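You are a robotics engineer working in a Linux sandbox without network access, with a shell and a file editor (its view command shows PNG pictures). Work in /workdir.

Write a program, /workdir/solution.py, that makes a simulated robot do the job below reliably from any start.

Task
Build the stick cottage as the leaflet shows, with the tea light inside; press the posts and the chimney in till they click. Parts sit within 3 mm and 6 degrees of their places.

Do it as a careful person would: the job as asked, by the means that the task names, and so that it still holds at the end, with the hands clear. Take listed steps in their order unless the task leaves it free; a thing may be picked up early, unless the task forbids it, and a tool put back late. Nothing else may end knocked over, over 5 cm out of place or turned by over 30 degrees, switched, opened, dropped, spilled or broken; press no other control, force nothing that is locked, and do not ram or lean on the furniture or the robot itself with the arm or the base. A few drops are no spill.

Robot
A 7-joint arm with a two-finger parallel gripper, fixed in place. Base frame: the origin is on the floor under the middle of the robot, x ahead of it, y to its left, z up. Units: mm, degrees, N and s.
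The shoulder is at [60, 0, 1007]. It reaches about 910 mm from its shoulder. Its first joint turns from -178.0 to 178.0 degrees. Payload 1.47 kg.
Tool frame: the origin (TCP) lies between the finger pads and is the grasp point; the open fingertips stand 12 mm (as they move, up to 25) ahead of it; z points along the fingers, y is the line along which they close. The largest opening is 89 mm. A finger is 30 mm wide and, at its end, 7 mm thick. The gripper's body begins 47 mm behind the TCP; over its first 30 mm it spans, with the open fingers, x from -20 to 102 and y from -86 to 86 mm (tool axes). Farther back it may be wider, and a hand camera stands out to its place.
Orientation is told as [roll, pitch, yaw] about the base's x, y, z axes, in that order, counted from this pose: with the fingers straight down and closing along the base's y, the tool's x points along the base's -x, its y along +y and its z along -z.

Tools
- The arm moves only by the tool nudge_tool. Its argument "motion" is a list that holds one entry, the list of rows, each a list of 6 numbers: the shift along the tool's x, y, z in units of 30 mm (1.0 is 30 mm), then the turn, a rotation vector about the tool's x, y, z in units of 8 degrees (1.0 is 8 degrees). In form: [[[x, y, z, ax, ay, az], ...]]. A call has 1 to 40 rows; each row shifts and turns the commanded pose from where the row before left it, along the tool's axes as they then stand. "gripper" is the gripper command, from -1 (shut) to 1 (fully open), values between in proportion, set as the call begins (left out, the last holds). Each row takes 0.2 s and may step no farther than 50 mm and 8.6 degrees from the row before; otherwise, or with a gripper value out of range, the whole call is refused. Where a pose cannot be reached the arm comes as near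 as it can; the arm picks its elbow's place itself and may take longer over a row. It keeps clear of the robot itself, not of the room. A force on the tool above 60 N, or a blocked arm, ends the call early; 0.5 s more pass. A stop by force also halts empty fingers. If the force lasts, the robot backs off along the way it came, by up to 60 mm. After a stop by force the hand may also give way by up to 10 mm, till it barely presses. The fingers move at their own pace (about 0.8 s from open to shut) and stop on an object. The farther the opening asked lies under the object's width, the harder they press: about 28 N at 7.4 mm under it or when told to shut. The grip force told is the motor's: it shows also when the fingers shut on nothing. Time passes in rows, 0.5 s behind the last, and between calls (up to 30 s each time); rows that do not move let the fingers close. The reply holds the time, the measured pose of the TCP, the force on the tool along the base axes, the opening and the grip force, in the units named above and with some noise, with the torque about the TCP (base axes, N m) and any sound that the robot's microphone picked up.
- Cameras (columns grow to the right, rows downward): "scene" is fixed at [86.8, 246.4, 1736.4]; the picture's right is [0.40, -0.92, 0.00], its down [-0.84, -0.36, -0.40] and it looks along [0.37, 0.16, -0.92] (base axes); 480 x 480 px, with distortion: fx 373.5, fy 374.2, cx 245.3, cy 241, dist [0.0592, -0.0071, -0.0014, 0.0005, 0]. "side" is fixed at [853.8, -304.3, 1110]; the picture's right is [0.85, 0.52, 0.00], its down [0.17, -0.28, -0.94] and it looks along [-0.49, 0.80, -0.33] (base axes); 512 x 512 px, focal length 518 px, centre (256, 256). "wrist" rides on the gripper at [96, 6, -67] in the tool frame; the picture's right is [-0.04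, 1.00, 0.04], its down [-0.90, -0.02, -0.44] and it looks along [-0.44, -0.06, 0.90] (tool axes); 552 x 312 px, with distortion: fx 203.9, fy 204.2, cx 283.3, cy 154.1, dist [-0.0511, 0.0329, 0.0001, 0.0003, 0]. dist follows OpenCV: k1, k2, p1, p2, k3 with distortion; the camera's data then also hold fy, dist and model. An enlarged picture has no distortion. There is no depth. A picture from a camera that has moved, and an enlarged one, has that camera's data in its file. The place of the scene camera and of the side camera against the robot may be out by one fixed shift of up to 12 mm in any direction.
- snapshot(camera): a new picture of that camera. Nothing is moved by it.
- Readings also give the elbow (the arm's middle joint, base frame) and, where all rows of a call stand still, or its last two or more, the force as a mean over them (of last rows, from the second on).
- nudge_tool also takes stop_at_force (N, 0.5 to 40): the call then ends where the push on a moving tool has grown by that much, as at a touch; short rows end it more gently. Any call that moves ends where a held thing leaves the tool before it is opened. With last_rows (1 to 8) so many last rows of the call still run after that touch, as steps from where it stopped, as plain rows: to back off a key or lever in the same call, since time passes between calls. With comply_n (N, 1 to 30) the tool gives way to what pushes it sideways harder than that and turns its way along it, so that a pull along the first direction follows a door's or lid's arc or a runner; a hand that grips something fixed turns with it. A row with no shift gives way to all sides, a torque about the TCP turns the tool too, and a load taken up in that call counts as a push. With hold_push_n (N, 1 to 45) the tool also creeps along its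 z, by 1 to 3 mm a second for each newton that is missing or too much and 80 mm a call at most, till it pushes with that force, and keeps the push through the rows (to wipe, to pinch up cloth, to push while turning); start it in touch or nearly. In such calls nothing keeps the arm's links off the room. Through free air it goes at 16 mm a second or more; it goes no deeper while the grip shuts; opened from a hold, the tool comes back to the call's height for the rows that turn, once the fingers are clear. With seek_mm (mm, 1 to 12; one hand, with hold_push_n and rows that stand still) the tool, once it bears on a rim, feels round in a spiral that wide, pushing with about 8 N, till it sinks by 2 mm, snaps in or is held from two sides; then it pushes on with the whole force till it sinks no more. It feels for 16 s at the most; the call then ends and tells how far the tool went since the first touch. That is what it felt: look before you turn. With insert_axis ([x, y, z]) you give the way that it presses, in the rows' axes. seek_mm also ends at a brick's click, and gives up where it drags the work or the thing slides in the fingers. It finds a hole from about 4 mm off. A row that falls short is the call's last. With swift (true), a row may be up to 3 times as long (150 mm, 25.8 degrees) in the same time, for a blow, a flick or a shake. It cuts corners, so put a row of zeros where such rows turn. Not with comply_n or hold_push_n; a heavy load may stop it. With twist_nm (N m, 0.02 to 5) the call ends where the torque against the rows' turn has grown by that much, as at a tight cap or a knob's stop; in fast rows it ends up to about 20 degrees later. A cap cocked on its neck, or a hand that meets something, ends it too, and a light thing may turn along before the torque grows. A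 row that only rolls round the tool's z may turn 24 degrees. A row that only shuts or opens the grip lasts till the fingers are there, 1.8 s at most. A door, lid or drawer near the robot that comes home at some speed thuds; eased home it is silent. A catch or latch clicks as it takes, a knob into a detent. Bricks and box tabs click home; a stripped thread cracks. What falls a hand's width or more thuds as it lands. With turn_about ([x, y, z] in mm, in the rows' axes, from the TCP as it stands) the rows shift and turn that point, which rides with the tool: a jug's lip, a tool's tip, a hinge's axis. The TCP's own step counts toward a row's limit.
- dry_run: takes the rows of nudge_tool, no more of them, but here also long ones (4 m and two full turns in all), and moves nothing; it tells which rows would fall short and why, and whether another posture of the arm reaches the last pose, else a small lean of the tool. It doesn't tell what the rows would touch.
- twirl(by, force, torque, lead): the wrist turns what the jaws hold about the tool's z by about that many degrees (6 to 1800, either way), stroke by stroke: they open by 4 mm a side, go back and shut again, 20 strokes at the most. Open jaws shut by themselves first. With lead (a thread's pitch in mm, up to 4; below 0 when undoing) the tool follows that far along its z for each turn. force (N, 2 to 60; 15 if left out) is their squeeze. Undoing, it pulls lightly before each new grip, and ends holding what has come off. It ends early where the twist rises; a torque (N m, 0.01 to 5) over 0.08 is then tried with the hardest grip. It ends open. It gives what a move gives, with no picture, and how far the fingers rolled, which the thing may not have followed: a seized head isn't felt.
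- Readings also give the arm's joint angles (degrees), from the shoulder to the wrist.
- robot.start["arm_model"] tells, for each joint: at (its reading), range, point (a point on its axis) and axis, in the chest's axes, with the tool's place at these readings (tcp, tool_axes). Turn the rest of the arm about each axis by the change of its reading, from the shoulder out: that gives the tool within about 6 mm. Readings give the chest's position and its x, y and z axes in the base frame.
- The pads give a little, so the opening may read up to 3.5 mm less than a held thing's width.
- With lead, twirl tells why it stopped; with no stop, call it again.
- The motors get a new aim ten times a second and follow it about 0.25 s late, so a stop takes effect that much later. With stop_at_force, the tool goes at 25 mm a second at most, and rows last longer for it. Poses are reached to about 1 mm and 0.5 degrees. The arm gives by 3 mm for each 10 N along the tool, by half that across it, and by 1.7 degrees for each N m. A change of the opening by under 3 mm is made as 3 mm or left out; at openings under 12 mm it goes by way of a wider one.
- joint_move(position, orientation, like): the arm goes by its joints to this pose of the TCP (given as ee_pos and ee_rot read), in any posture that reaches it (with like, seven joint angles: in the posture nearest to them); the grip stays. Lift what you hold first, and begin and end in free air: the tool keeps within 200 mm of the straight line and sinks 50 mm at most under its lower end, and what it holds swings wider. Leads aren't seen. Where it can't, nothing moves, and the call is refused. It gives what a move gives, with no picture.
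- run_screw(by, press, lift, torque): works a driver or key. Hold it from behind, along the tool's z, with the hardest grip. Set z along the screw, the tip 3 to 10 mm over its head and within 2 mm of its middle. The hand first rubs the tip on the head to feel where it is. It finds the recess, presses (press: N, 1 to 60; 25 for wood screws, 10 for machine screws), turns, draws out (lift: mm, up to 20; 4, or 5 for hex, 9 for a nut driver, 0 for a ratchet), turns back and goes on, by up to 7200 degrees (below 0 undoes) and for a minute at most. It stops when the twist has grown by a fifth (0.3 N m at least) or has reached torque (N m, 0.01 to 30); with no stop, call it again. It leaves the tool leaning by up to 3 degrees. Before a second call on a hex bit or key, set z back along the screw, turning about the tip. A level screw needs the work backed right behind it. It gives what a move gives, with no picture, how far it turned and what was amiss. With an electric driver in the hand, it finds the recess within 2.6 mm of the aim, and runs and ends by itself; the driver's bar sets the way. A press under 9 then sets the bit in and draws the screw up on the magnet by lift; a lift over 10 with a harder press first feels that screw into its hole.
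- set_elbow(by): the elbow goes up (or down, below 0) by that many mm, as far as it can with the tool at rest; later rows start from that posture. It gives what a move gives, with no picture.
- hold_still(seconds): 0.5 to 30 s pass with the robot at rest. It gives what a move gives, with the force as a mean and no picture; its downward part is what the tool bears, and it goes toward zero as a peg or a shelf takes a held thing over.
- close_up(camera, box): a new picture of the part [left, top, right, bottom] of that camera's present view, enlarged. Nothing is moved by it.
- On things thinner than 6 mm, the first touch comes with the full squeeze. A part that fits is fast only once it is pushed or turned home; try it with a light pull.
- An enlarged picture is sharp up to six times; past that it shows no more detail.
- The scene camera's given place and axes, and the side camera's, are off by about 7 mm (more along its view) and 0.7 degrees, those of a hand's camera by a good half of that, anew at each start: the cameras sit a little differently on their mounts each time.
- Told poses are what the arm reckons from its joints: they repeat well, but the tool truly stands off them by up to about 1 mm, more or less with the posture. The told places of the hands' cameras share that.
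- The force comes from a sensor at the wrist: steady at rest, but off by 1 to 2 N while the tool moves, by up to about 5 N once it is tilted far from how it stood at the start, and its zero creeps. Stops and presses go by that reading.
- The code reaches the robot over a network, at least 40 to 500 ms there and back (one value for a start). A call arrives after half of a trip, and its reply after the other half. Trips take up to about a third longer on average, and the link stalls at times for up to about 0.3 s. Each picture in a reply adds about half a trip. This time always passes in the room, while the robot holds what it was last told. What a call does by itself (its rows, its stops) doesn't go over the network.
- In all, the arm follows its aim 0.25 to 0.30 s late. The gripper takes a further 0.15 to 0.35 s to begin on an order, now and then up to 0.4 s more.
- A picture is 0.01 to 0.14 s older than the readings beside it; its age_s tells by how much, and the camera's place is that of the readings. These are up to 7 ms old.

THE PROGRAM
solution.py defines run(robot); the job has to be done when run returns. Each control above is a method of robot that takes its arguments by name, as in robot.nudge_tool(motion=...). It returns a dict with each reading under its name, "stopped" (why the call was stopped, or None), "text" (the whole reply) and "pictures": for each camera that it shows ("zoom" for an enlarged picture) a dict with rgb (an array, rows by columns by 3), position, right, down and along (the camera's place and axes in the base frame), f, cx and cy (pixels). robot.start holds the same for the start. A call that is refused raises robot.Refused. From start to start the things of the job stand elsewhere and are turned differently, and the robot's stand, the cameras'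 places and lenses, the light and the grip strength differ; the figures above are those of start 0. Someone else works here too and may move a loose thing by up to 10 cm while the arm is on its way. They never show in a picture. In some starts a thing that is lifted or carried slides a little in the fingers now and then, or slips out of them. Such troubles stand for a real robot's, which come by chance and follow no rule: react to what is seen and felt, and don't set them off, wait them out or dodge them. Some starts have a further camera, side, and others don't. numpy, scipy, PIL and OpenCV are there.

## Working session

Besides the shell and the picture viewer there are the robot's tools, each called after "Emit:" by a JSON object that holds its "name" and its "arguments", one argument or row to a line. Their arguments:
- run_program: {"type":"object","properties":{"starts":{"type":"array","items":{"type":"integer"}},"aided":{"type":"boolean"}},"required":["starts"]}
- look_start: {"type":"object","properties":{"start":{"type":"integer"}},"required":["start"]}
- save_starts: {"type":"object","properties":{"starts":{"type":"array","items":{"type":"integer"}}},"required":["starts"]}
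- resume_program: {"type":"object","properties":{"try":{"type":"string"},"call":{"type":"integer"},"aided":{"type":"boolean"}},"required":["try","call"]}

Start 0 reads:
time_s: 0.0
ee_pos: [34.9, 376.8, 977.3]
ee_rot: [0.0, 0.0, 0.0]
wrist_force: [0.0, 0.0, 0.0]
ft_torque: [0.0, 0.0, 0.0]
width: 89.0
gripper_force: 0.0
joint angles: [92.8, -18.1, 0.9, 133.6, 0.3, 64.5, -86.5]
elbow: [61.0, -41.0, 1302.1]
chest position: [0.0, -0.0, 1007.1]
chest axes: [[1.0, 0.0, 0.0], [0.0, 1.0, 0.0], [0.0, 0.0, 1.0]]
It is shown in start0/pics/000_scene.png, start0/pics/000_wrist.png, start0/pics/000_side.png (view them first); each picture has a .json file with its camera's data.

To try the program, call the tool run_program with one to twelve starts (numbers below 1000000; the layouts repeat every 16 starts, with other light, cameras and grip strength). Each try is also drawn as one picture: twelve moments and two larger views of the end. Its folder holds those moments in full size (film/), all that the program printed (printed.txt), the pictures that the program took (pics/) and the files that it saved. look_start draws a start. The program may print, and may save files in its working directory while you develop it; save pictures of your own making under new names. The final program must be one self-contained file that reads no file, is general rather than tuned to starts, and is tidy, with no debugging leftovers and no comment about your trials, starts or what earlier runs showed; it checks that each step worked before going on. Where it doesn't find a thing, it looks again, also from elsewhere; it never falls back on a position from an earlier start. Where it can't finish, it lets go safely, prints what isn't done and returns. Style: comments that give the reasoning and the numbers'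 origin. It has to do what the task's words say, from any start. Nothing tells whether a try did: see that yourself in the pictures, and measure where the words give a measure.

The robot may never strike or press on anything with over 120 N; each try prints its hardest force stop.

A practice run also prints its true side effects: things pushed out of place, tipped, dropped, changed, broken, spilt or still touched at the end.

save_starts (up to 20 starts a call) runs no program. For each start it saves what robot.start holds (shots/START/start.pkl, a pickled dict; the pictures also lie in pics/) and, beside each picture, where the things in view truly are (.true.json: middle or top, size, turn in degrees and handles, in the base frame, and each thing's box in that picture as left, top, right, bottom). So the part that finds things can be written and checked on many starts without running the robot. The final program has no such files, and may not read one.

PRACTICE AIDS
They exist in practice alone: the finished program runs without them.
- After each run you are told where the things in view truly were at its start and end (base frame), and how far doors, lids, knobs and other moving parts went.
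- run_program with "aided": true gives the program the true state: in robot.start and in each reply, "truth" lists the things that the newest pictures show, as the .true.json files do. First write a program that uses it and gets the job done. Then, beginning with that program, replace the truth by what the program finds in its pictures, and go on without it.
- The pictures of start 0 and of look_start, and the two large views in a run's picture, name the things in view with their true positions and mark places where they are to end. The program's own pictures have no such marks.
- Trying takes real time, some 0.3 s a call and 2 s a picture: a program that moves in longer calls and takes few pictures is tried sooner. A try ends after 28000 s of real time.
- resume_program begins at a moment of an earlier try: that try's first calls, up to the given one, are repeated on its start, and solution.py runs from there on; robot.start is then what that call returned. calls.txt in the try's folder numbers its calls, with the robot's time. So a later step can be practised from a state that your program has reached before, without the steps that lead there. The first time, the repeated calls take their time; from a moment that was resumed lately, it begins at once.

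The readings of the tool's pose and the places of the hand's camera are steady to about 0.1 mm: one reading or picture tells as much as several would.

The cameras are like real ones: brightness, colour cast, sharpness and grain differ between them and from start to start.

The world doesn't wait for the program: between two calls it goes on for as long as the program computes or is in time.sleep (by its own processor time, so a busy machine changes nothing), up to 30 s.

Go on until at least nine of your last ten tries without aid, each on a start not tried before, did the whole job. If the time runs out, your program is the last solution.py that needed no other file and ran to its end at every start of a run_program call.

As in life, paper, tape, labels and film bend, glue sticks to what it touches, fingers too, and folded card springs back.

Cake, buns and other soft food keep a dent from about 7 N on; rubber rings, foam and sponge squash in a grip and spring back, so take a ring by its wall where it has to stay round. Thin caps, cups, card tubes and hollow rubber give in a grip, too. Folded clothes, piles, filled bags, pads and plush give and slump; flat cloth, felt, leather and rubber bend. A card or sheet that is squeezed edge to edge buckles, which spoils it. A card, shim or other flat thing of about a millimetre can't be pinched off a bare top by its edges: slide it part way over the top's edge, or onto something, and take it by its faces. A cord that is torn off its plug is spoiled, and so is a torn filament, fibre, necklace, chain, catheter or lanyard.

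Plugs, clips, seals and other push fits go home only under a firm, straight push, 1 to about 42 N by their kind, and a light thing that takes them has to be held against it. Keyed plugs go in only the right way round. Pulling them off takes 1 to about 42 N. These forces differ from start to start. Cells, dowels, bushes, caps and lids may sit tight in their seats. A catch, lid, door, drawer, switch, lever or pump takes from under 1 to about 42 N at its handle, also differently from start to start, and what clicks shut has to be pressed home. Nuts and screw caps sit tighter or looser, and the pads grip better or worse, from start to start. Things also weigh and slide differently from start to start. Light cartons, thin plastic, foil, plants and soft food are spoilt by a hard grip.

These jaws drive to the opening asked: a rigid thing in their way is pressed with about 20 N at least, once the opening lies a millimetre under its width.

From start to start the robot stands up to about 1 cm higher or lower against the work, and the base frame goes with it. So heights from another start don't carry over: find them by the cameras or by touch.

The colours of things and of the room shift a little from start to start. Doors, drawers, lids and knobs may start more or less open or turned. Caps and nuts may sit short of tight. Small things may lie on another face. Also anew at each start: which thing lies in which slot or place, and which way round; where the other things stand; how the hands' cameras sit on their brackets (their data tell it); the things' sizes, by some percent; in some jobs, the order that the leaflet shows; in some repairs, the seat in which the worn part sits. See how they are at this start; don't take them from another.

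```bash
cd /workdir; ls -laR . | head -50; cat start0/pics/*.json; nproc; python3 -c "import cv2, scipy, numpy; print(cv2.__version__, scipy.__version__, numpy.__version__)"
```

```text
.:
total 16
drwxr-xr-x  4 agent agent 4096 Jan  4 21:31 .
drwxr-xr-x 22 root  root  4096 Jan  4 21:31 ..
drwxr-xr-x  2 agent agent 4096 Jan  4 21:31 pics
drwxr-xr-x  3 agent agent 4096 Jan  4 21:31 start0

./pics:
total 8
drwxr-xr-x 2 agent agent 4096 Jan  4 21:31 .
drwxr-xr-x 4 agent agent 4096 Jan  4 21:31 ..

./start0:
total 12
drwxr-xr-x 3 agent agent 4096 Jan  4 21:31 .
drwxr-xr-x 4 agent agent 4096 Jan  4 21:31 ..
drwxr-xr-x 2 agent agent 4096 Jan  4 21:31 pics

./start0/pics:
total 1020
drwxr-xr-x 2 agent agent   4096 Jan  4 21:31 .
drwxr-xr-x 3 agent agent   4096 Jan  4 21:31 ..
-rw-r--r-- 1 agent agent    274 Jan  1  1970 000_scene.json
-rw-r--r-- 1 agent agent 335130 Jan  1  1970 000_scene.png
-rw-r--r-- 1 agent agent    194 Jan  1  1970 000_side.json
-rw-r--r-- 1 agent agent 421969 Jan  1  1970 000_side.png
-rw-r--r-- 1 agent agent    272 Jan  1  1970 000_wrist.json
-rw-r--r-- 1 agent agent 261445 Jan  1  1970 000_wrist.png
{"position": [86.8, 246.4, 1736.4], "right": [0.3961, -0.9182, 0.0], "down": [-0.8402, -0.3625, -0.4033], "along": [0.3703, 0.1598, -0.9151], "f": 373.5, "cx": 245.3, "cy": 241.0, "fy": 374.2, "dist": [0.0592, -0.0071, -0.0014, 0.0005, 0], "model": "radial", "age_s": 0.032}{"position": [853.8, -304.3, 1110.0], "right": [0.852, 0.5235, 0.0], "down": [0.1742, -0.2835, -0.943], "along": [-0.4937, 0.8035, -0.3327], "f": 517.9, "cx": 256.0, "cy": 256.0, "age_s": 0.031}{"position": [-59.9, 382.5, 1044.7], "right": [0.04, 0.9983, -0.0416], "down": [0.8969, -0.0176, 0.442], "along": [0.4406, -0.0549, -0.896], "f": 203.9, "cx": 283.3, "cy": 154.1, "fy": 204.2, "dist":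 [-0.0511, 0.0329, 0.0001, 0.0003, 0], "model": "radial", "age_s": 0.043}2
4.12.0 1.16.1 2.3.5
```

View /workdir/start0/pics/000_scene.png

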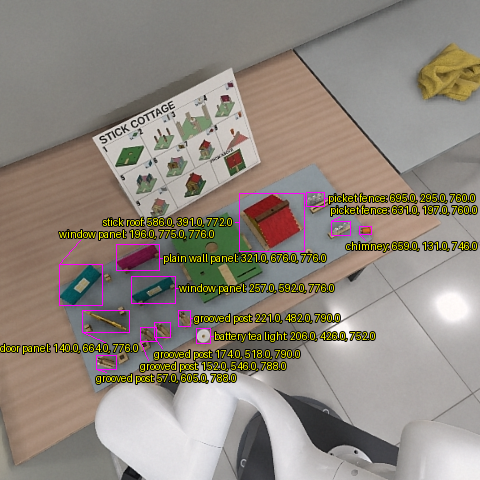

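View /workdir/start0/pics/000_wrist.png

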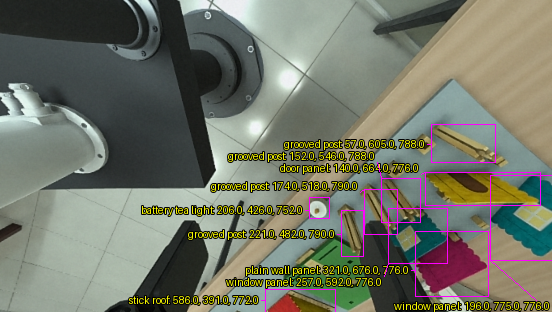

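View /workdir/start0/pics/000_side.png

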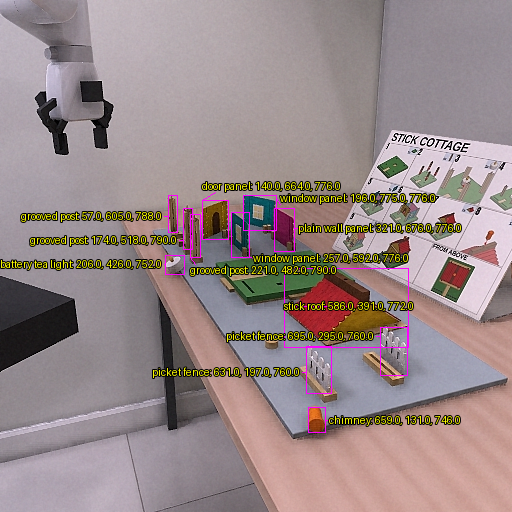

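Emit:
{"name": "save_starts", "arguments": {
  "starts": [0,1,2,3,4,5,6,7,8,9,10,11,12,13,14,15]
}}

```text
shots/0: start.pkl, pics/000_scene.true.json, pics/000_wrist.true.json, pics/000_side.true.json
shots/1: start.pkl, pics/000_scene.true.json, pics/000_wrist.true.json, pics/000_side.true.json
shots/2: start.pkl, pics/000_scene.true.json, pics/000_wrist.true.json, pics/000_side.true.json
shots/3: start.pkl, pics/000_scene.true.json, pics/000_wrist.true.json, pics/000_side.true.json
shots/4: start.pkl, pics/000_scene.true.json, pics/000_wrist.true.json, pics/000_side.true.json
shots/5: start.pkl, pics/000_scene.true.json, pics/000_wrist.true.json, pics/000_side.true.json
shots/6: start.pkl, pics/000_scene.true.json, pics/000_wrist.true.json, pics/000_side.true.json
shots/7: start.pkl, pics/000_scene.true.json, pics/000_wrist.true.json, pics/000_side.true.json
shots/8: start.pkl, pics/000_scene.true.json, pics/000_wrist.true.json, pics/000_side.true.json
shots/9: start.pkl, pics/000_scene.true.json, pics/000_wrist.true.json, pics/000_side.true.json
shots/10: start.pkl, pics/000_scene.true.json, pics/000_wrist.true.json, pics/000_side.true.json
shots/11: start.pkl, pics/000_scene.true.json, pics/000_wrist.true.json, pics/000_side.true.json
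shots/12: start.pkl, pics/000_scene.true.json, pics/000_wrist.true.json, pics/000_side.true.json
shots/13: start.pkl, pics/000_scene.true.json, pics/000_wrist.true.json, pics/000_side.true.json
shots/14: start.pkl, pics/000_scene.true.json, pics/000_wrist.true.json, pics/000_side.true.json
shots/15: start.pkl, pics/000_scene.true.json, pics/000_wrist.true.json, pics/000_side.true.json
```

```bash
cd /workdir; ls -R shots | head -30; cat shots/0/pics/*scene*.true.json; python3 -c "
import pickle
d=pickle.load(open('shots/0/start.pkl','rb'))
for k,v in d.items():
    if k!='pictures': print(k,':',v)
for k,v in d['pictures'].items(): print(k,{a:(b if a!='rgb' else b.shape) for a,b in v.items()})
"
```

```text
shots:
0
1
10
11
12
13
14
15
2
3
4
5
6
7
8
9

shots/0:
pics
start.pkl

shots/0/pics:
000_scene.json
000_scene.png
000_scene.true.json
000_side.json
000_side.png
000_side.true.json
000_wrist.json
{"time_s": 0.0, "things": [{"name": "plain wall panel", "centre": [321.0, 676.0, 776.0], "size": [108.0, 5.0, 75.0], "yaw": -38.0, "tilt": 0, "foot_top_z": [738.0, 814.0], "box": [116, 244, 159, 270]}, {"name": "window panel", "centre": [196.0, 775.0, 776.0], "size": [108.0, 5.0, 75.0], "yaw": 169.0, "tilt": 3, "foot_top_z": [738.0, 814.0], "box": [59, 264, 102, 305]}, {"name": "window panel", "centre": [257.0, 592.0, 776.0], "size": [108.0, 5.0, 75.0], "yaw": -38.0, "tilt": 0, "foot_top_z": [738.0, 814.0], "box": [131, 276, 175, 303]}, {"name": "door panel", "centre": [140.0, 664.0, 776.0], "size": [108.0, 6.0, 75.0], "yaw": -88.0, "tilt": 0, "foot_top_z": [738.0, 814.0], "box": [82, 310, 129, 332]}, {"name": "battery tea light", "centre": [206.0, 426.0, 752.0], "size": [34.0, 34.0, 35.0], "yaw": -59.0, "tilt": 26, "foot_top_z": [727.0, 778.0], "box": [196, 328, 210, 343]},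 {"name": "stick roof", "centre": [586.0, 391.0, 772.0], "size": [147.0, 133.0, 68.0], "yaw": 56.0, "tilt": 0, "foot_top_z": [738.0, 806.0], "box": [239, 193, 304, 251]}, {"name": "picket fence", "centre": [631.0, 197.0, 760.0], "size": [57.0, 4.0, 45.0], "yaw": 142.0, "tilt": 0, "foot_top_z": [738.0, 783.0], "box": [331, 221, 350, 235]}, {"name": "picket fence", "centre": [695.0, 295.0, 760.0], "size": [57.0, 4.0, 45.0], "yaw": 137.0, "tilt": 0, "foot_top_z": [738.0, 783.0], "box": [306, 192, 324, 206]}, {"name": "grooved post", "centre": [221.0, 482.0, 790.0], "size": [15.0, 15.0, 99.0], "yaw": -129.0, "tilt": 0, "foot_top_z": [740.0, 839.0], "box": [178, 310, 190, 326]}, {"name": "grooved post", "centre": [174.0, 518.0, 790.0], "size": [15.0, 15.0, 99.0], "yaw": 142.0, "tilt": 0, "foot_top_z": [740.0, 839.0], "box": [154, 322, 170, 337]}, {"name": "grooved post", "centre": [152.0, 546.0, 788.0], "size": [15.0, 15.0, 99.0], "yaw": 151.0, "tilt": 0, "foot_top_z": [738.0, 837.0], "box": [140, 327, 156, 341]}, {"name": "grooved post", "centre": [57.0, 605.0, 788.0], "size": [15.0, 15.0, 99.0], "yaw": 143.0, "tilt": 0, "foot_top_z": [738.0, 837.0], "box": [96, 355, 116, 369]}, {"name": "chimney", "centre": [659.0, 131.0, 746.0], "size": [19.0, 19.0, 32.0], "yaw": -150.0, "tilt": 90, "foot_top_z": [735.0, 756.0], "box": [359, 226, 371, 234]}]}stopped : None
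text : time_s: 0.0
ee_pos: [34.9, 376.8, 977.3]
ee_rot: [0.0, 0.0, 0.0]
wrist_force: [0.0, 0.0, 0.0]
ft_torque: [0.0, 0.0, 0.0]
width: 89.0
gripper_force: 0.0
joint angles: [92.8, -18.1, 0.9, 133.6, 0.3, 64.5, -86.5]
elbow: [61.0, -41.0, 1302.1]
chest position: [0.0, -0.0, 1007.1]
chest axes: [[1.0, 0.0, 0.0], [0.0, 1.0, 0.0], [0.0, 0.0, 1.0]]
time_s : 0.0
ee_pos : [34.9, 376.8, 977.3]
ee_rot : [0.0, 0.0, 0.0]
wrist_force : [0.0, 0.0, 0.0]
ft_torque : [0.0, 0.0, 0.0]
width : 89.0
gripper_force : 0.0
joint angles : [92.8, -18.1, 0.9, 133.6, 0.3, 64.5, -86.5]
elbow : [61.0, -41.0, 1302.1]
chest position : [0.0, -0.0, 1007.1]
chest axes : [[1.0, 0.0, 0.0], [0.0, 1.0, 0.0], [0.0, 0.0, 1.0]]
arm_model : {'at': [92.83, -18.06, 0.86, 133.58, 0.31, 64.5, -86.48], 'range': [[-175.0, 175.0], [-116.0, 118.0], [-175.0, 175.0], [-3.0, 181.0], [-175.0, 175.0], [-95.0, 178.0], [-175.0, 175.0]], 'point': [[60.0, 0.0, 0.0], [60.0, 0.0, 0.0], [64.5, -90.7, 278.6], [61.2, -40.9, 294.8], [39.8, 300.9, 217.2], [39.8, 300.9, 217.2], [35.1, 376.7, 120.2]], 'axis': [[0.0, 0.0, 1.0], [-0.9988, -0.0494, 0.0], [0.0153, -0.3097, 0.9507], [-0.998, -0.0638, -0.0047], [-0.0555, 0.9007, -0.4308], [-0.9981, -0.0614, 0.0002], [-0.0002, -0.0003, -1.0]], 'slides': [False, False, False, False, False, False, False], 'tcp': [35.0, 376.7, -29.6], 'tool_axes': [[-1.0, -0.0001, 0.0002], [-0.0001, 1.0, -0.0003], [-0.0002, -0.0003, -1.0]]}
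scene {'position': array([  86.8,  246.4, 1736.4]), 'right': array([ 0.3961, -0.9182,  0.    ]), 'down': array([-0.8402, -0.3625, -0.4033]), 'along': array([ 0.3703,  0.1598, -0.9151]), 'f': 373.5, 'cx': 245.3, 'cy': 241.0, 'fy': 374.2, 'dist': array([ 0.0592, -0.0071, -0.0014,  0.0005,  0.    ]), 'model': 'radial', 'age_s': 0.032, 'rgb': (480, 480, 3)}
wrist {'position': array([ -59.9,  382.5, 1044.7]), 'right': array([ 0.04  ,  0.9983, -0.0416]), 'down': array([ 0.8969, -0.0176,  0.442 ]), 'along': array([ 0.4406, -0.0549, -0.896 ]), 'f': 203.9, 'cx': 283.3, 'cy': 154.1, 'fy': 204.2, 'dist': array([-0.0511,  0.0329,  0.0001,  0.0003,  0.    ]), 'model': 'radial', 'age_s': 0.043, 'rgb': (312, 552, 3)}
side {'position': array([ 853.8, -304.3, 1110. ]), 'right': array([0.852 , 0.5235, 0.    ]), 'down': array([ 0.1742, -0.2835, -0.943 ]), 'along': array([-0.4937,  0.8035, -0.3327]), 'f': 517.9, 'cx': 256.0, 'cy': 256.0, 'age_s': 0.031, 'rgb': (512, 512, 3)}
```

```bash
cd /workdir; mkdir -p v; python3 -c "
import pickle, numpy as np, cv2
ims=[];sd=[]
for s in range(16):
    d=pickle.load(open(f'shots/{s}/start.pkl','rb'))
    print(s,d['ee_pos'],d['ee_rot'],d['chest position'],{k:(v['position'],v['rgb'].shape,v['f']) for k,v in d['pictures'].items()})
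    ims.append(d['pictures']['scene']['rgb'])
    sd.append(d['pictures']['side']['rgb'])
for k in range(2):
    m=np.vstack([np.hstack(ims[k*8+i*4:k*8+i*4+4]) for i in range(2)])
    cv2.imwrite(f'v/scene{k}.png',m[...,::-1])
"
cat > solution.py <<'E'
def run(robot):
    robot.close_up(camera="scene", box=[85,60,265,240])
    for y in (70,130,170):
        for x in (90,140,185):
            robot.close_up(camera="scene", box=[x,y,x+80,y+80])
    robot.close_up(camera="scene", box=[170,215,270,315])
    robot.close_up(camera="scene", box=[230,180,310,260])
    robot.close_up(camera="scene", box=[300,180,380,260])
    robot.close_up(camera="scene", box=[135,285,215,365])
    robot.close_up(camera="scene", box=[55,240,175,360])
    robot.close_up(camera="side", box=[330,130,512,312])
    robot.close_up(camera="side", box=[210,230,330,350])
    robot.close_up(camera="side", box=[290,320,410,440])
    robot.close_up(camera="side", box=[280,240,410,370])
    robot.close_up(camera="side", box=[150,190,240,280])
    r=robot.close_up(camera="side", box=[210,180,300,270])
    print(r.keys(), r['text'], {k:v for k,v in r['pictures']['zoom'].items() if k!='rgb'}, r['pictures']['zoom']['rgb'].shape)
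    print(robot.start.get('truth'))
    print([a for a in dir(robot) if not a.startswith('_')])
E
```

```text
0 [34.9, 376.8, 977.3] [0.0, 0.0, 0.0] [0.0, -0.0, 1007.1] {'scene': (array([  86.8,  246.4, 1736.4]), (480, 480, 3), 373.5), 'wrist': (array([ -59.9,  382.5, 1044.7]), (312, 552, 3), 203.9), 'side': (array([ 853.8, -304.3, 1110. ]), (512, 512, 3), 517.9)}
1 [272.3, 305.1, 1051.5] [0.0, 0.0, 0.0] [0.0, -0.0, 1007.1] {'scene': (array([ 192.5,  281.7, 1807.7]), (480, 480, 3), 412.6), 'wrist': (array([ 187.7,  307.2, 1116.6]), (312, 552, 3), 201.7), 'side': (array([ 478.3, -595.3, 1054.6]), (512, 512, 3), 435.8)}
2 [425.0, 322.7, 1060.5] [-0.1, 0.0, 0.0] [0.1, -0.0, 1006.9] {'scene': (array([ -46.5,  346. , 1817.9]), (480, 480, 3), 473.2), 'wrist': (array([ 339.4,  324.3, 1125.3]), (312, 552, 3), 217.4), 'side': (array([ 427.3, -554.9, 1095.6]), (512, 512, 3), 536.0)}
3 [361.2, 150.7, 1082.2] [0.0, 0.0, 0.0] [0.2, 0.2, 1007.0] {'scene': (array([ 237.8, -137.7, 1797.1]), (480, 480, 3), 426.8), 'wrist': (array([ 268. ,  150.5, 1148.5]), (312, 552, 3), 226.6), 'side': (array([ -89.6, -790.8, 1211.8]), (512, 512, 3), 453.3)}
4 [295.2, 292.8, 1042.0] [0.0, 0.0, 0.0] [0.0, -0.2, 1006.8] {'scene': (array([ 340.7,  233.1, 1772.6]), (480, 480, 3), 419.7), 'wrist': (array([ 212.2,  289.3, 1104. ]), (312, 552, 3), 228.0), 'side': (array([ 959.2, -635.8, 1163.1]), (512, 512, 3), 703.4)}
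5 [127.5, 355.8, 1006.4] [0.1, 0.0, 0.1] [0.1, -0.0, 1006.9] {'scene': (array([ 520.3, -119.1, 1745.5]), (480, 480, 3), 446.5), 'wrist': (array([  35.6,  351.1, 1068.6]), (312, 552, 3), 186.7), 'side': (array([ 484. , -603.2, 1225.9]), (512, 512, 3), 447.1)}
6 [299.9, 273.7, 1021.2] [0.1, 0.0, 0.0] [0.1, 0.0, 1007.0] {'scene': (array([ 402.9,  456.5, 1801.2]), (480, 480, 3), 468.9), 'wrist': (array([ 211.7,  279.2, 1087.6]), (312, 552, 3), 183.7), 'side': (array([ 685.9, -808.5, 1098.3]), (512, 512, 3), 703.4)}
7 [480.9, -1.8, 1020.1] [-0.1, -0.1, -0.1] [0.0, -0.1, 1007.0] {'scene': (array([ 314.3, -163.2, 1722.1]), (480, 480, 3), 432.4), 'wrist': (array([ 391.2,    2.3, 1086.1]), (312, 552, 3), 216.7), 'side': (array([ 355.5, -643.3, 1244.1]), (512, 512, 3), 485.9)}
8 [434.2, 310.8, 1027.8] [0.0, 0.0, 0.0] [0.0, -0.1, 1007.0] {'scene': (array([  70.9,  -17.2, 2084.1]), (480, 480, 3), 600.7), 'wrist': (array([ 343.4,  309.9, 1091.7]), (312, 552, 3), 224.2), 'side': (array([ 503.1, -593. , 1122.1]), (512, 512, 3), 536.5)}
9 [467.5, 258.1, 984.5] [0.0, 0.0, 0.0] [0.0, -0.0, 1007.1] {'scene': (array([2.6740e+02, 4.0000e-01, 2.0932e+03]), (480, 480, 3), 651.4), 'wrist': (array([ 379.3,  256.4, 1050.5]), (312, 552, 3), 244.3), 'side': (array([ 897.6, -692.7, 1313.9]), (512, 512, 3), 703.4)}
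10 [78.7, 486.3, 1059.1] [0.0, 0.0, 0.0] [0.0, 0.0, 1006.9] {'scene': (array([ 427.6, -141. , 1745.1]), (480, 480, 3), 388.9), 'wrist': (array([  -6.8,  488.6, 1124. ]), (312, 552, 3), 203.5), 'side': (array([ 640.7, -583.6, 1230.2]), (512, 512, 3), 507.1)}
11 [459.6, 271.6, 1025.9] [0.0, 0.0, 0.1] [-0.0, -0.2, 1006.9] {'scene': (array([ 322.8,   75.4, 2090. ]), (480, 480, 3), 627.6), 'wrist': (array([ 365.3,  276.7, 1093.3]), (312, 552, 3), 187.7), 'side': (array([ 483. , -453.2, 1151. ]), (512, 512, 3), 463.3)}
12 [415.6, 203.5, 1021.1] [0.0, 0.0, 0.0] [0.1, 0.0, 1007.0] {'scene': (array([  86.3,  305.9, 1786.4]), (480, 480, 3), 458.6), 'wrist': (array([ 324.8,  207. , 1084.6]), (312, 552, 3), 226.8), 'side': (array([ 666.8, -360.4, 1176.1]), (512, 512, 3), 508.2)}
13 [381.3, -29.7, 1077.1] [0.0, 0.1, 0.1] [0.0, -0.1, 1007.0] {'scene': (array([ 359.8, -120.4, 1796.4]), (480, 480, 3), 377.0), 'wrist': (array([ 295. ,  -32.1, 1142.7]), (312, 552, 3), 187.1), 'side': (array([ 867.3, -573.3, 1258. ]), (512, 512, 3), 468.4)}
14 [26.4, 456.2, 1058.7] [0.0, 0.0, 0.1] [-0.0, -0.0, 1007.1] {'scene': (array([ 256.3,   80.1, 1793.8]), (480, 480, 3), 404.5), 'wrist': (array([ -57.5,  457.9, 1122.6]), (312, 552, 3), 205.4), 'side': (array([ 709.5, -444.6, 1132. ]), (512, 512, 3), 530.3)}
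15 [264.8, 442.5, 984.3] [0.0, 0.0, 0.0] [-0.0, -0.1, 1007.1] {'scene': (array([ 654.6,  257.3, 1812.5]), (480, 480, 3), 387.2), 'wrist': (array([ 171.8,  439.5, 1049.1]), (312, 552, 3), 193.9), 'side': (array([ 775.4, -578.7, 1242.7]), (512, 512, 3), 567.1)}
```

Emit:
{"name": "run_program", "arguments": {
  "starts": [0],
  "aided": true
}}

```text
start 0: the program ran to its end; ended at 13 s after 21 calls; force stops 0; side effects: none; picture: runs/002_start0/film.png
truly, at the start (base frame, mm): plain wall panel middle [321.0, 676.0, 776.0], turned -38.0 degrees; window panel middle [196.0, 775.0, 776.0], turned 169.0 degrees; window panel middle [257.0, 592.0, 776.0], turned -38.0 degrees; door panel middle [140.0, 664.0, 776.0], turned -88.0 degrees; battery tea light middle [206.0, 426.0, 752.0], turned -59.0 degrees; stick roof middle [586.0, 391.0, 772.0], turned 56.0 degrees; picket fence middle [631.0, 197.0, 760.0], turned 142.0 degrees; picket fence middle [695.0, 295.0, 760.0], turned 137.0 degrees; grooved post middle [221.0, 482.0, 790.0], turned -129.0 degrees; grooved post middle [174.0, 518.0, 790.0], turned 142.0 degrees; grooved post middle [152.0, 546.0, 788.0], turned 151.0 degrees; grooved post middle [57.0, 605.0, 788.0], turned 143.0 degrees; chimney middle [659.0, 131.0, 746.0], turned -150.0 degrees
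truly, at the end (base frame, mm): plain wall panel middle [321.0, 676.0, 776.0], turned -38.0 degrees; window panel middle [196.0, 775.0, 776.0], turned 169.0 degrees; window panel middle [257.0, 592.0, 776.0], turned -38.0 degrees; door panel middle [140.0, 664.0, 776.0], turned -88.0 degrees; battery tea light middle [206.0, 426.0, 752.0], turned -59.0 degrees; stick roof middle [586.0, 391.0, 772.0], turned 56.0 degrees; picket fence middle [631.0, 197.0, 760.0], turned 142.0 degrees; picket fence middle [695.0, 295.0, 760.0], turned 137.0 degrees; grooved post middle [221.0, 482.0, 790.0], turned -129.0 degrees; grooved post middle [174.0, 518.0, 790.0], turned 142.0 degrees; grooved post middle [152.0, 546.0, 788.0], turned 151.0 degrees; grooved post middle [57.0, 605.0, 788.0], turned 143.0 degrees; chimney middle [659.0, 131.0, 746.0], turned -150.0 degrees
dict_keys(['stopped', 'text', '5.69 times; it has an f, cx and cy of its own', 'truth', 'pictures']) 5.69 times; it has an f, cx and cy of its own {'position': array([ 853.8, -304.3, 1110. ]), 'right': array([0.852 , 0.5235, 0.    ]), 'down': array([ 0.1742, -0.2835, -0.943 ]), 'along': array([-0.4937,  0.8035, -0.3327]), 'f': 2946.4, 'cx': 261.7, 'cy': 432.4, 'age_s': 0.027} (512, 512, 3)
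[{'name': 'plain wall panel', 'centre': [321.0, 676.0, 776.0], 'size': [108.0, 5.0, 75.0], 'yaw': -38.0, 'tilt': 0, 'foot_top_z': [738.0, 814.0]}, {'name': 'window panel', 'centre': [196.0, 775.0, 776.0], 'size': [108.0, 5.0, 75.0], 'yaw': 169.0, 'tilt': 3, 'foot_top_z': [738.0, 814.0]}, {'name': 'window panel', 'centre': [257.0, 592.0, 776.0], 'size': [108.0, 5.0, 75.0], 'yaw': -38.0, 'tilt': 0, 'foot_top_z': [738.0, 814.0]}, {'name': 'door panel', 'centre': [140.0, 664.0, 776.0], 'size': [108.0, 6.0, 75.0], 'yaw': -88.0, 'tilt': 0, 'foot_top_z': [738.0, 814.0]}, {'name': 'battery tea light', 'centre': [206.0, 426.0, 752.0], 'size': [34.0, 34.0, 35.0], 'yaw': -59.0, 'tilt': 26, 'foot_top_z': [727.0, 778.0]}, {'name': 'stick roof', 'centre': [586.0, 391.0, 772.0], 'size': [147.0, 133.0, 68.0], 'yaw': 56.0, 'tilt': 0, 'foot_top_z': [738.0, 806.0]}, {'name': 'picket fence', 'centre': [631.0, 197.0, 760.0], 'size': [57.0, 4.0, 45.0], 'yaw': 142.0, 'tilt': 0, 'foot_top_z': [738.0, 783.0]}, {'name': 'picket fence', 'centre': [695.0, 295.0, 760.0], 'size': [57.0, 4.0, 45.0], 'yaw': 137.0, 'tilt': 0, 'foot_top_z': [738.0, 783.0]}, {'name': 'grooved post', 'centre': [221.0, 482.0, 790.0], 'size': [15.0, 15.0, 99.0], 'yaw': -129.0, 'tilt': 0, 'foot_top_z': [740.0, 839.0]}, {'name': 'grooved post', 'centre': [174.0, 518.0, 790.0], 'size': [15.0, 15.0, 99.0], 'yaw': 142.0, 'tilt': 0, 'foot_top_z': [740.0, 839.0]}, {'name': 'grooved post', 'centre': [152.0, 546.0, 788.0], 'size': [15.0, 15.0, 99.0], 'yaw': 151.0, 'tilt': 0, 'foot_top_z': [738.0, 837.0]}, {'name': 'grooved post', 'centre': [57.0, 605.0, 788.0], 'size': [15.0, 15.0, 99.0], 'yaw': 143.0, 'tilt': 0, 'foot_top_z': [738.0, 837.0]}, {'name': 'chimney', 'centre': [659.0, 131.0, 746.0], 'size': [19.0, 19.0, 32.0], 'yaw': -150.0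, 'tilt': 90, 'foot_top_z': [735.0, 756.0]}]
['Refused', 'start']
```

View /workdir/v/scene0.png

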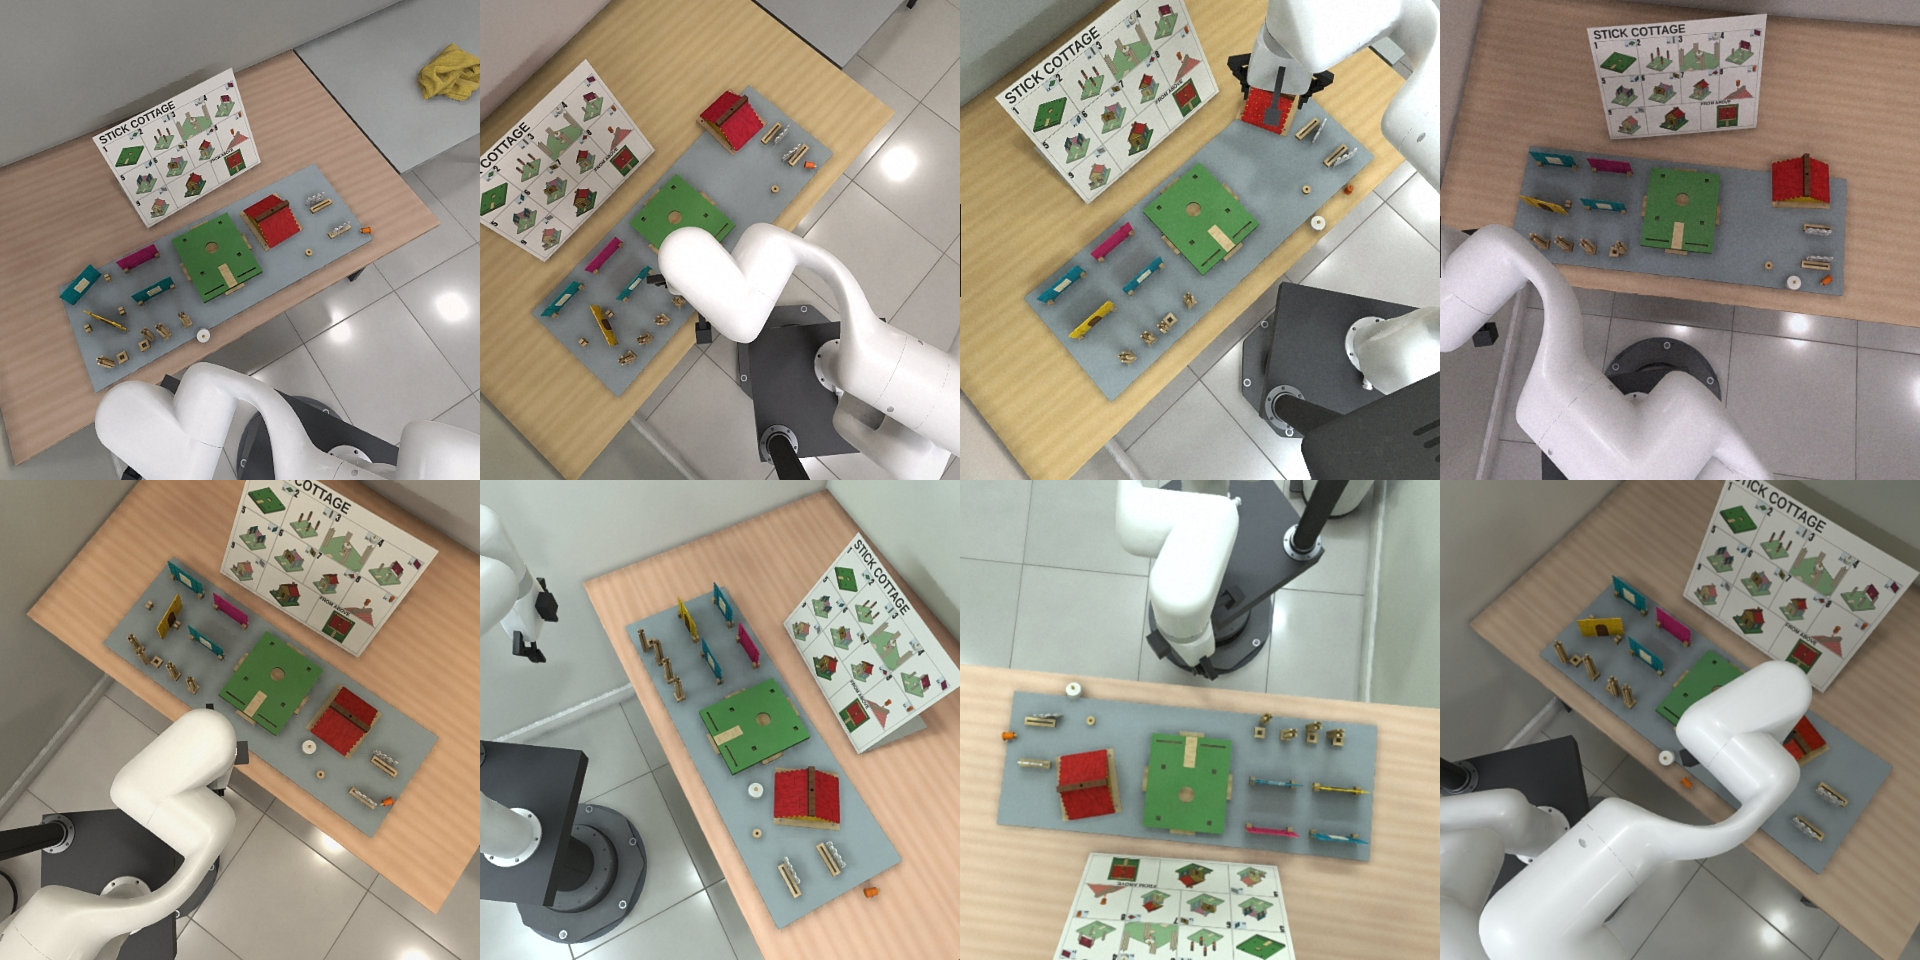

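View /workdir/v/scene1.png

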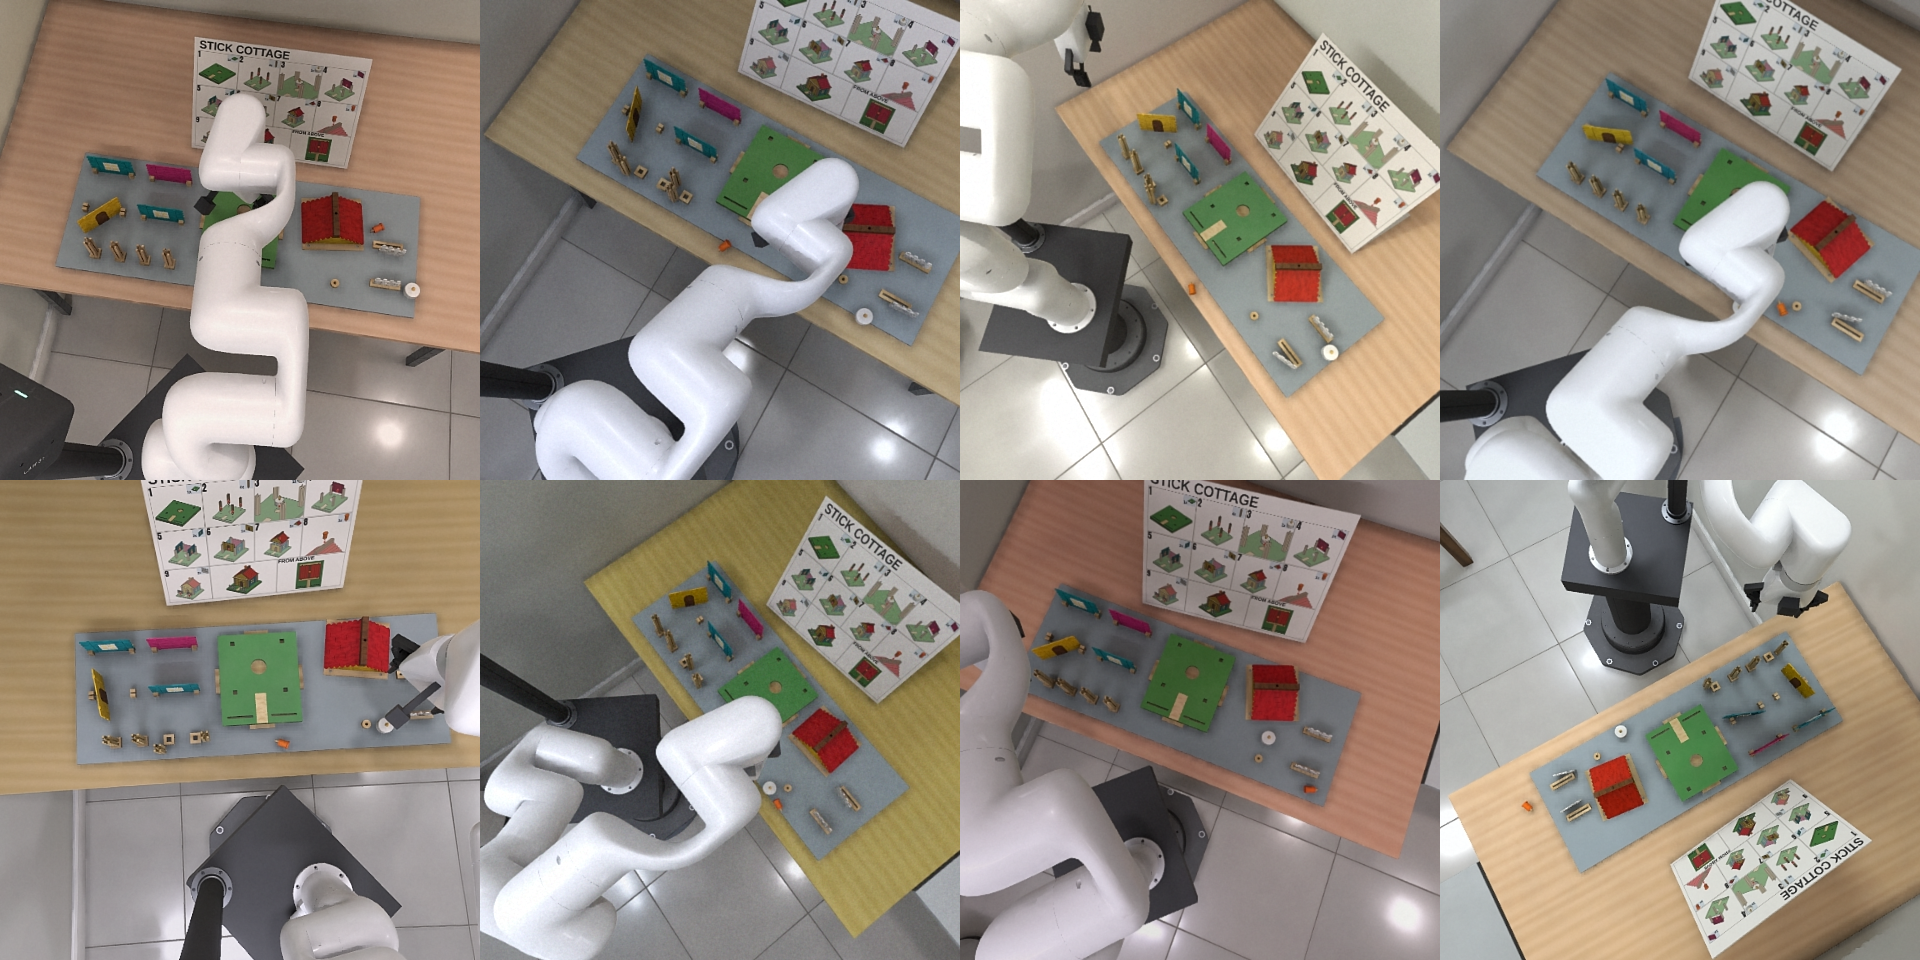

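```bash
cd /workdir; ls runs/002_start0 runs/002_start0/pics; cat runs/002_start0/calls.txt | head -5; cat > mont.py <<'E'
import sys, cv2, numpy as np
def mont(files, out, cols=3, size=None):
    ims=[cv2.imread(f) if isinstance(f,str) else f for f in files]
    if size: ims=[cv2.resize(i,(size,int(i.shape[0]*size/i.shape[1])),interpolation=cv2.INTER_AREA if size<i.shape[1] else cv2.INTER_CUBIC) for i in ims]
    h=max(i.shape[0] for i in ims); w=max(i.shape[1] for i in ims)
    rows=(len(ims)+cols-1)//cols
    M=np.zeros((rows*h,cols*w,3),np.uint8)
    for k,i in enumerate(ims):
        M[k//cols*h:k//cols*h+i.shape[0],k%cols*w:k%cols*w+i.shape[1]]=i
    cv2.imwrite(out,M)
if __name__=='__main__':
    out=sys.argv[1]; cols=int(sys.argv[2]); size=int(sys.argv[3])
    mont(sys.argv[4:],out,cols,size or None)
E
P=runs/002_start0/pics; python3 mont.py v/a.png 3 0 $(ls $P/*zoom.png | sed -n 2,10p); python3 mont.py v/b.png 3 0 $(ls $P/*zoom.png | sed -n 11,16p); python3 mont.py v/c.png 3 0 $(ls $P/*zoom.png | sed -n 17,21p)
```

```text
runs/002_start0:
calls.txt
film
film.png
pics
printed.txt
solution.py

runs/002_start0/pics:
000_scene.json
000_scene.png
000_side.json
000_side.png
000_wrist.json
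000_wrist.png
001_zoom.json
001_zoom.png
002_zoom.json
002_zoom.png
003_zoom.json
003_zoom.png
004_zoom.json
004_zoom.png
005_zoom.json
005_zoom.png
006_zoom.json
006_zoom.png
007_zoom.json
007_zoom.png
008_zoom.json
008_zoom.png
009_zoom.json
009_zoom.png
011_zoom.json
011_zoom.png
012_zoom.json
012_zoom.png
013_zoom.json
013_zoom.png
014_zoom.json
014_zoom.png
015_zoom.json
015_zoom.png
016_zoom.json
016_zoom.png
017_zoom.json
017_zoom.png
018_zoom.json
018_zoom.png
019_zoom.json
019_zoom.png
021_zoom.json
021_zoom.png
022_zoom.json
022_zoom.png
023_zoom.json
023_zoom.png
1 0.3 s close_up
2 0.9 s close_up
3 1.6 s close_up
4 2.1 s close_up
5 2.8 s close_up
```

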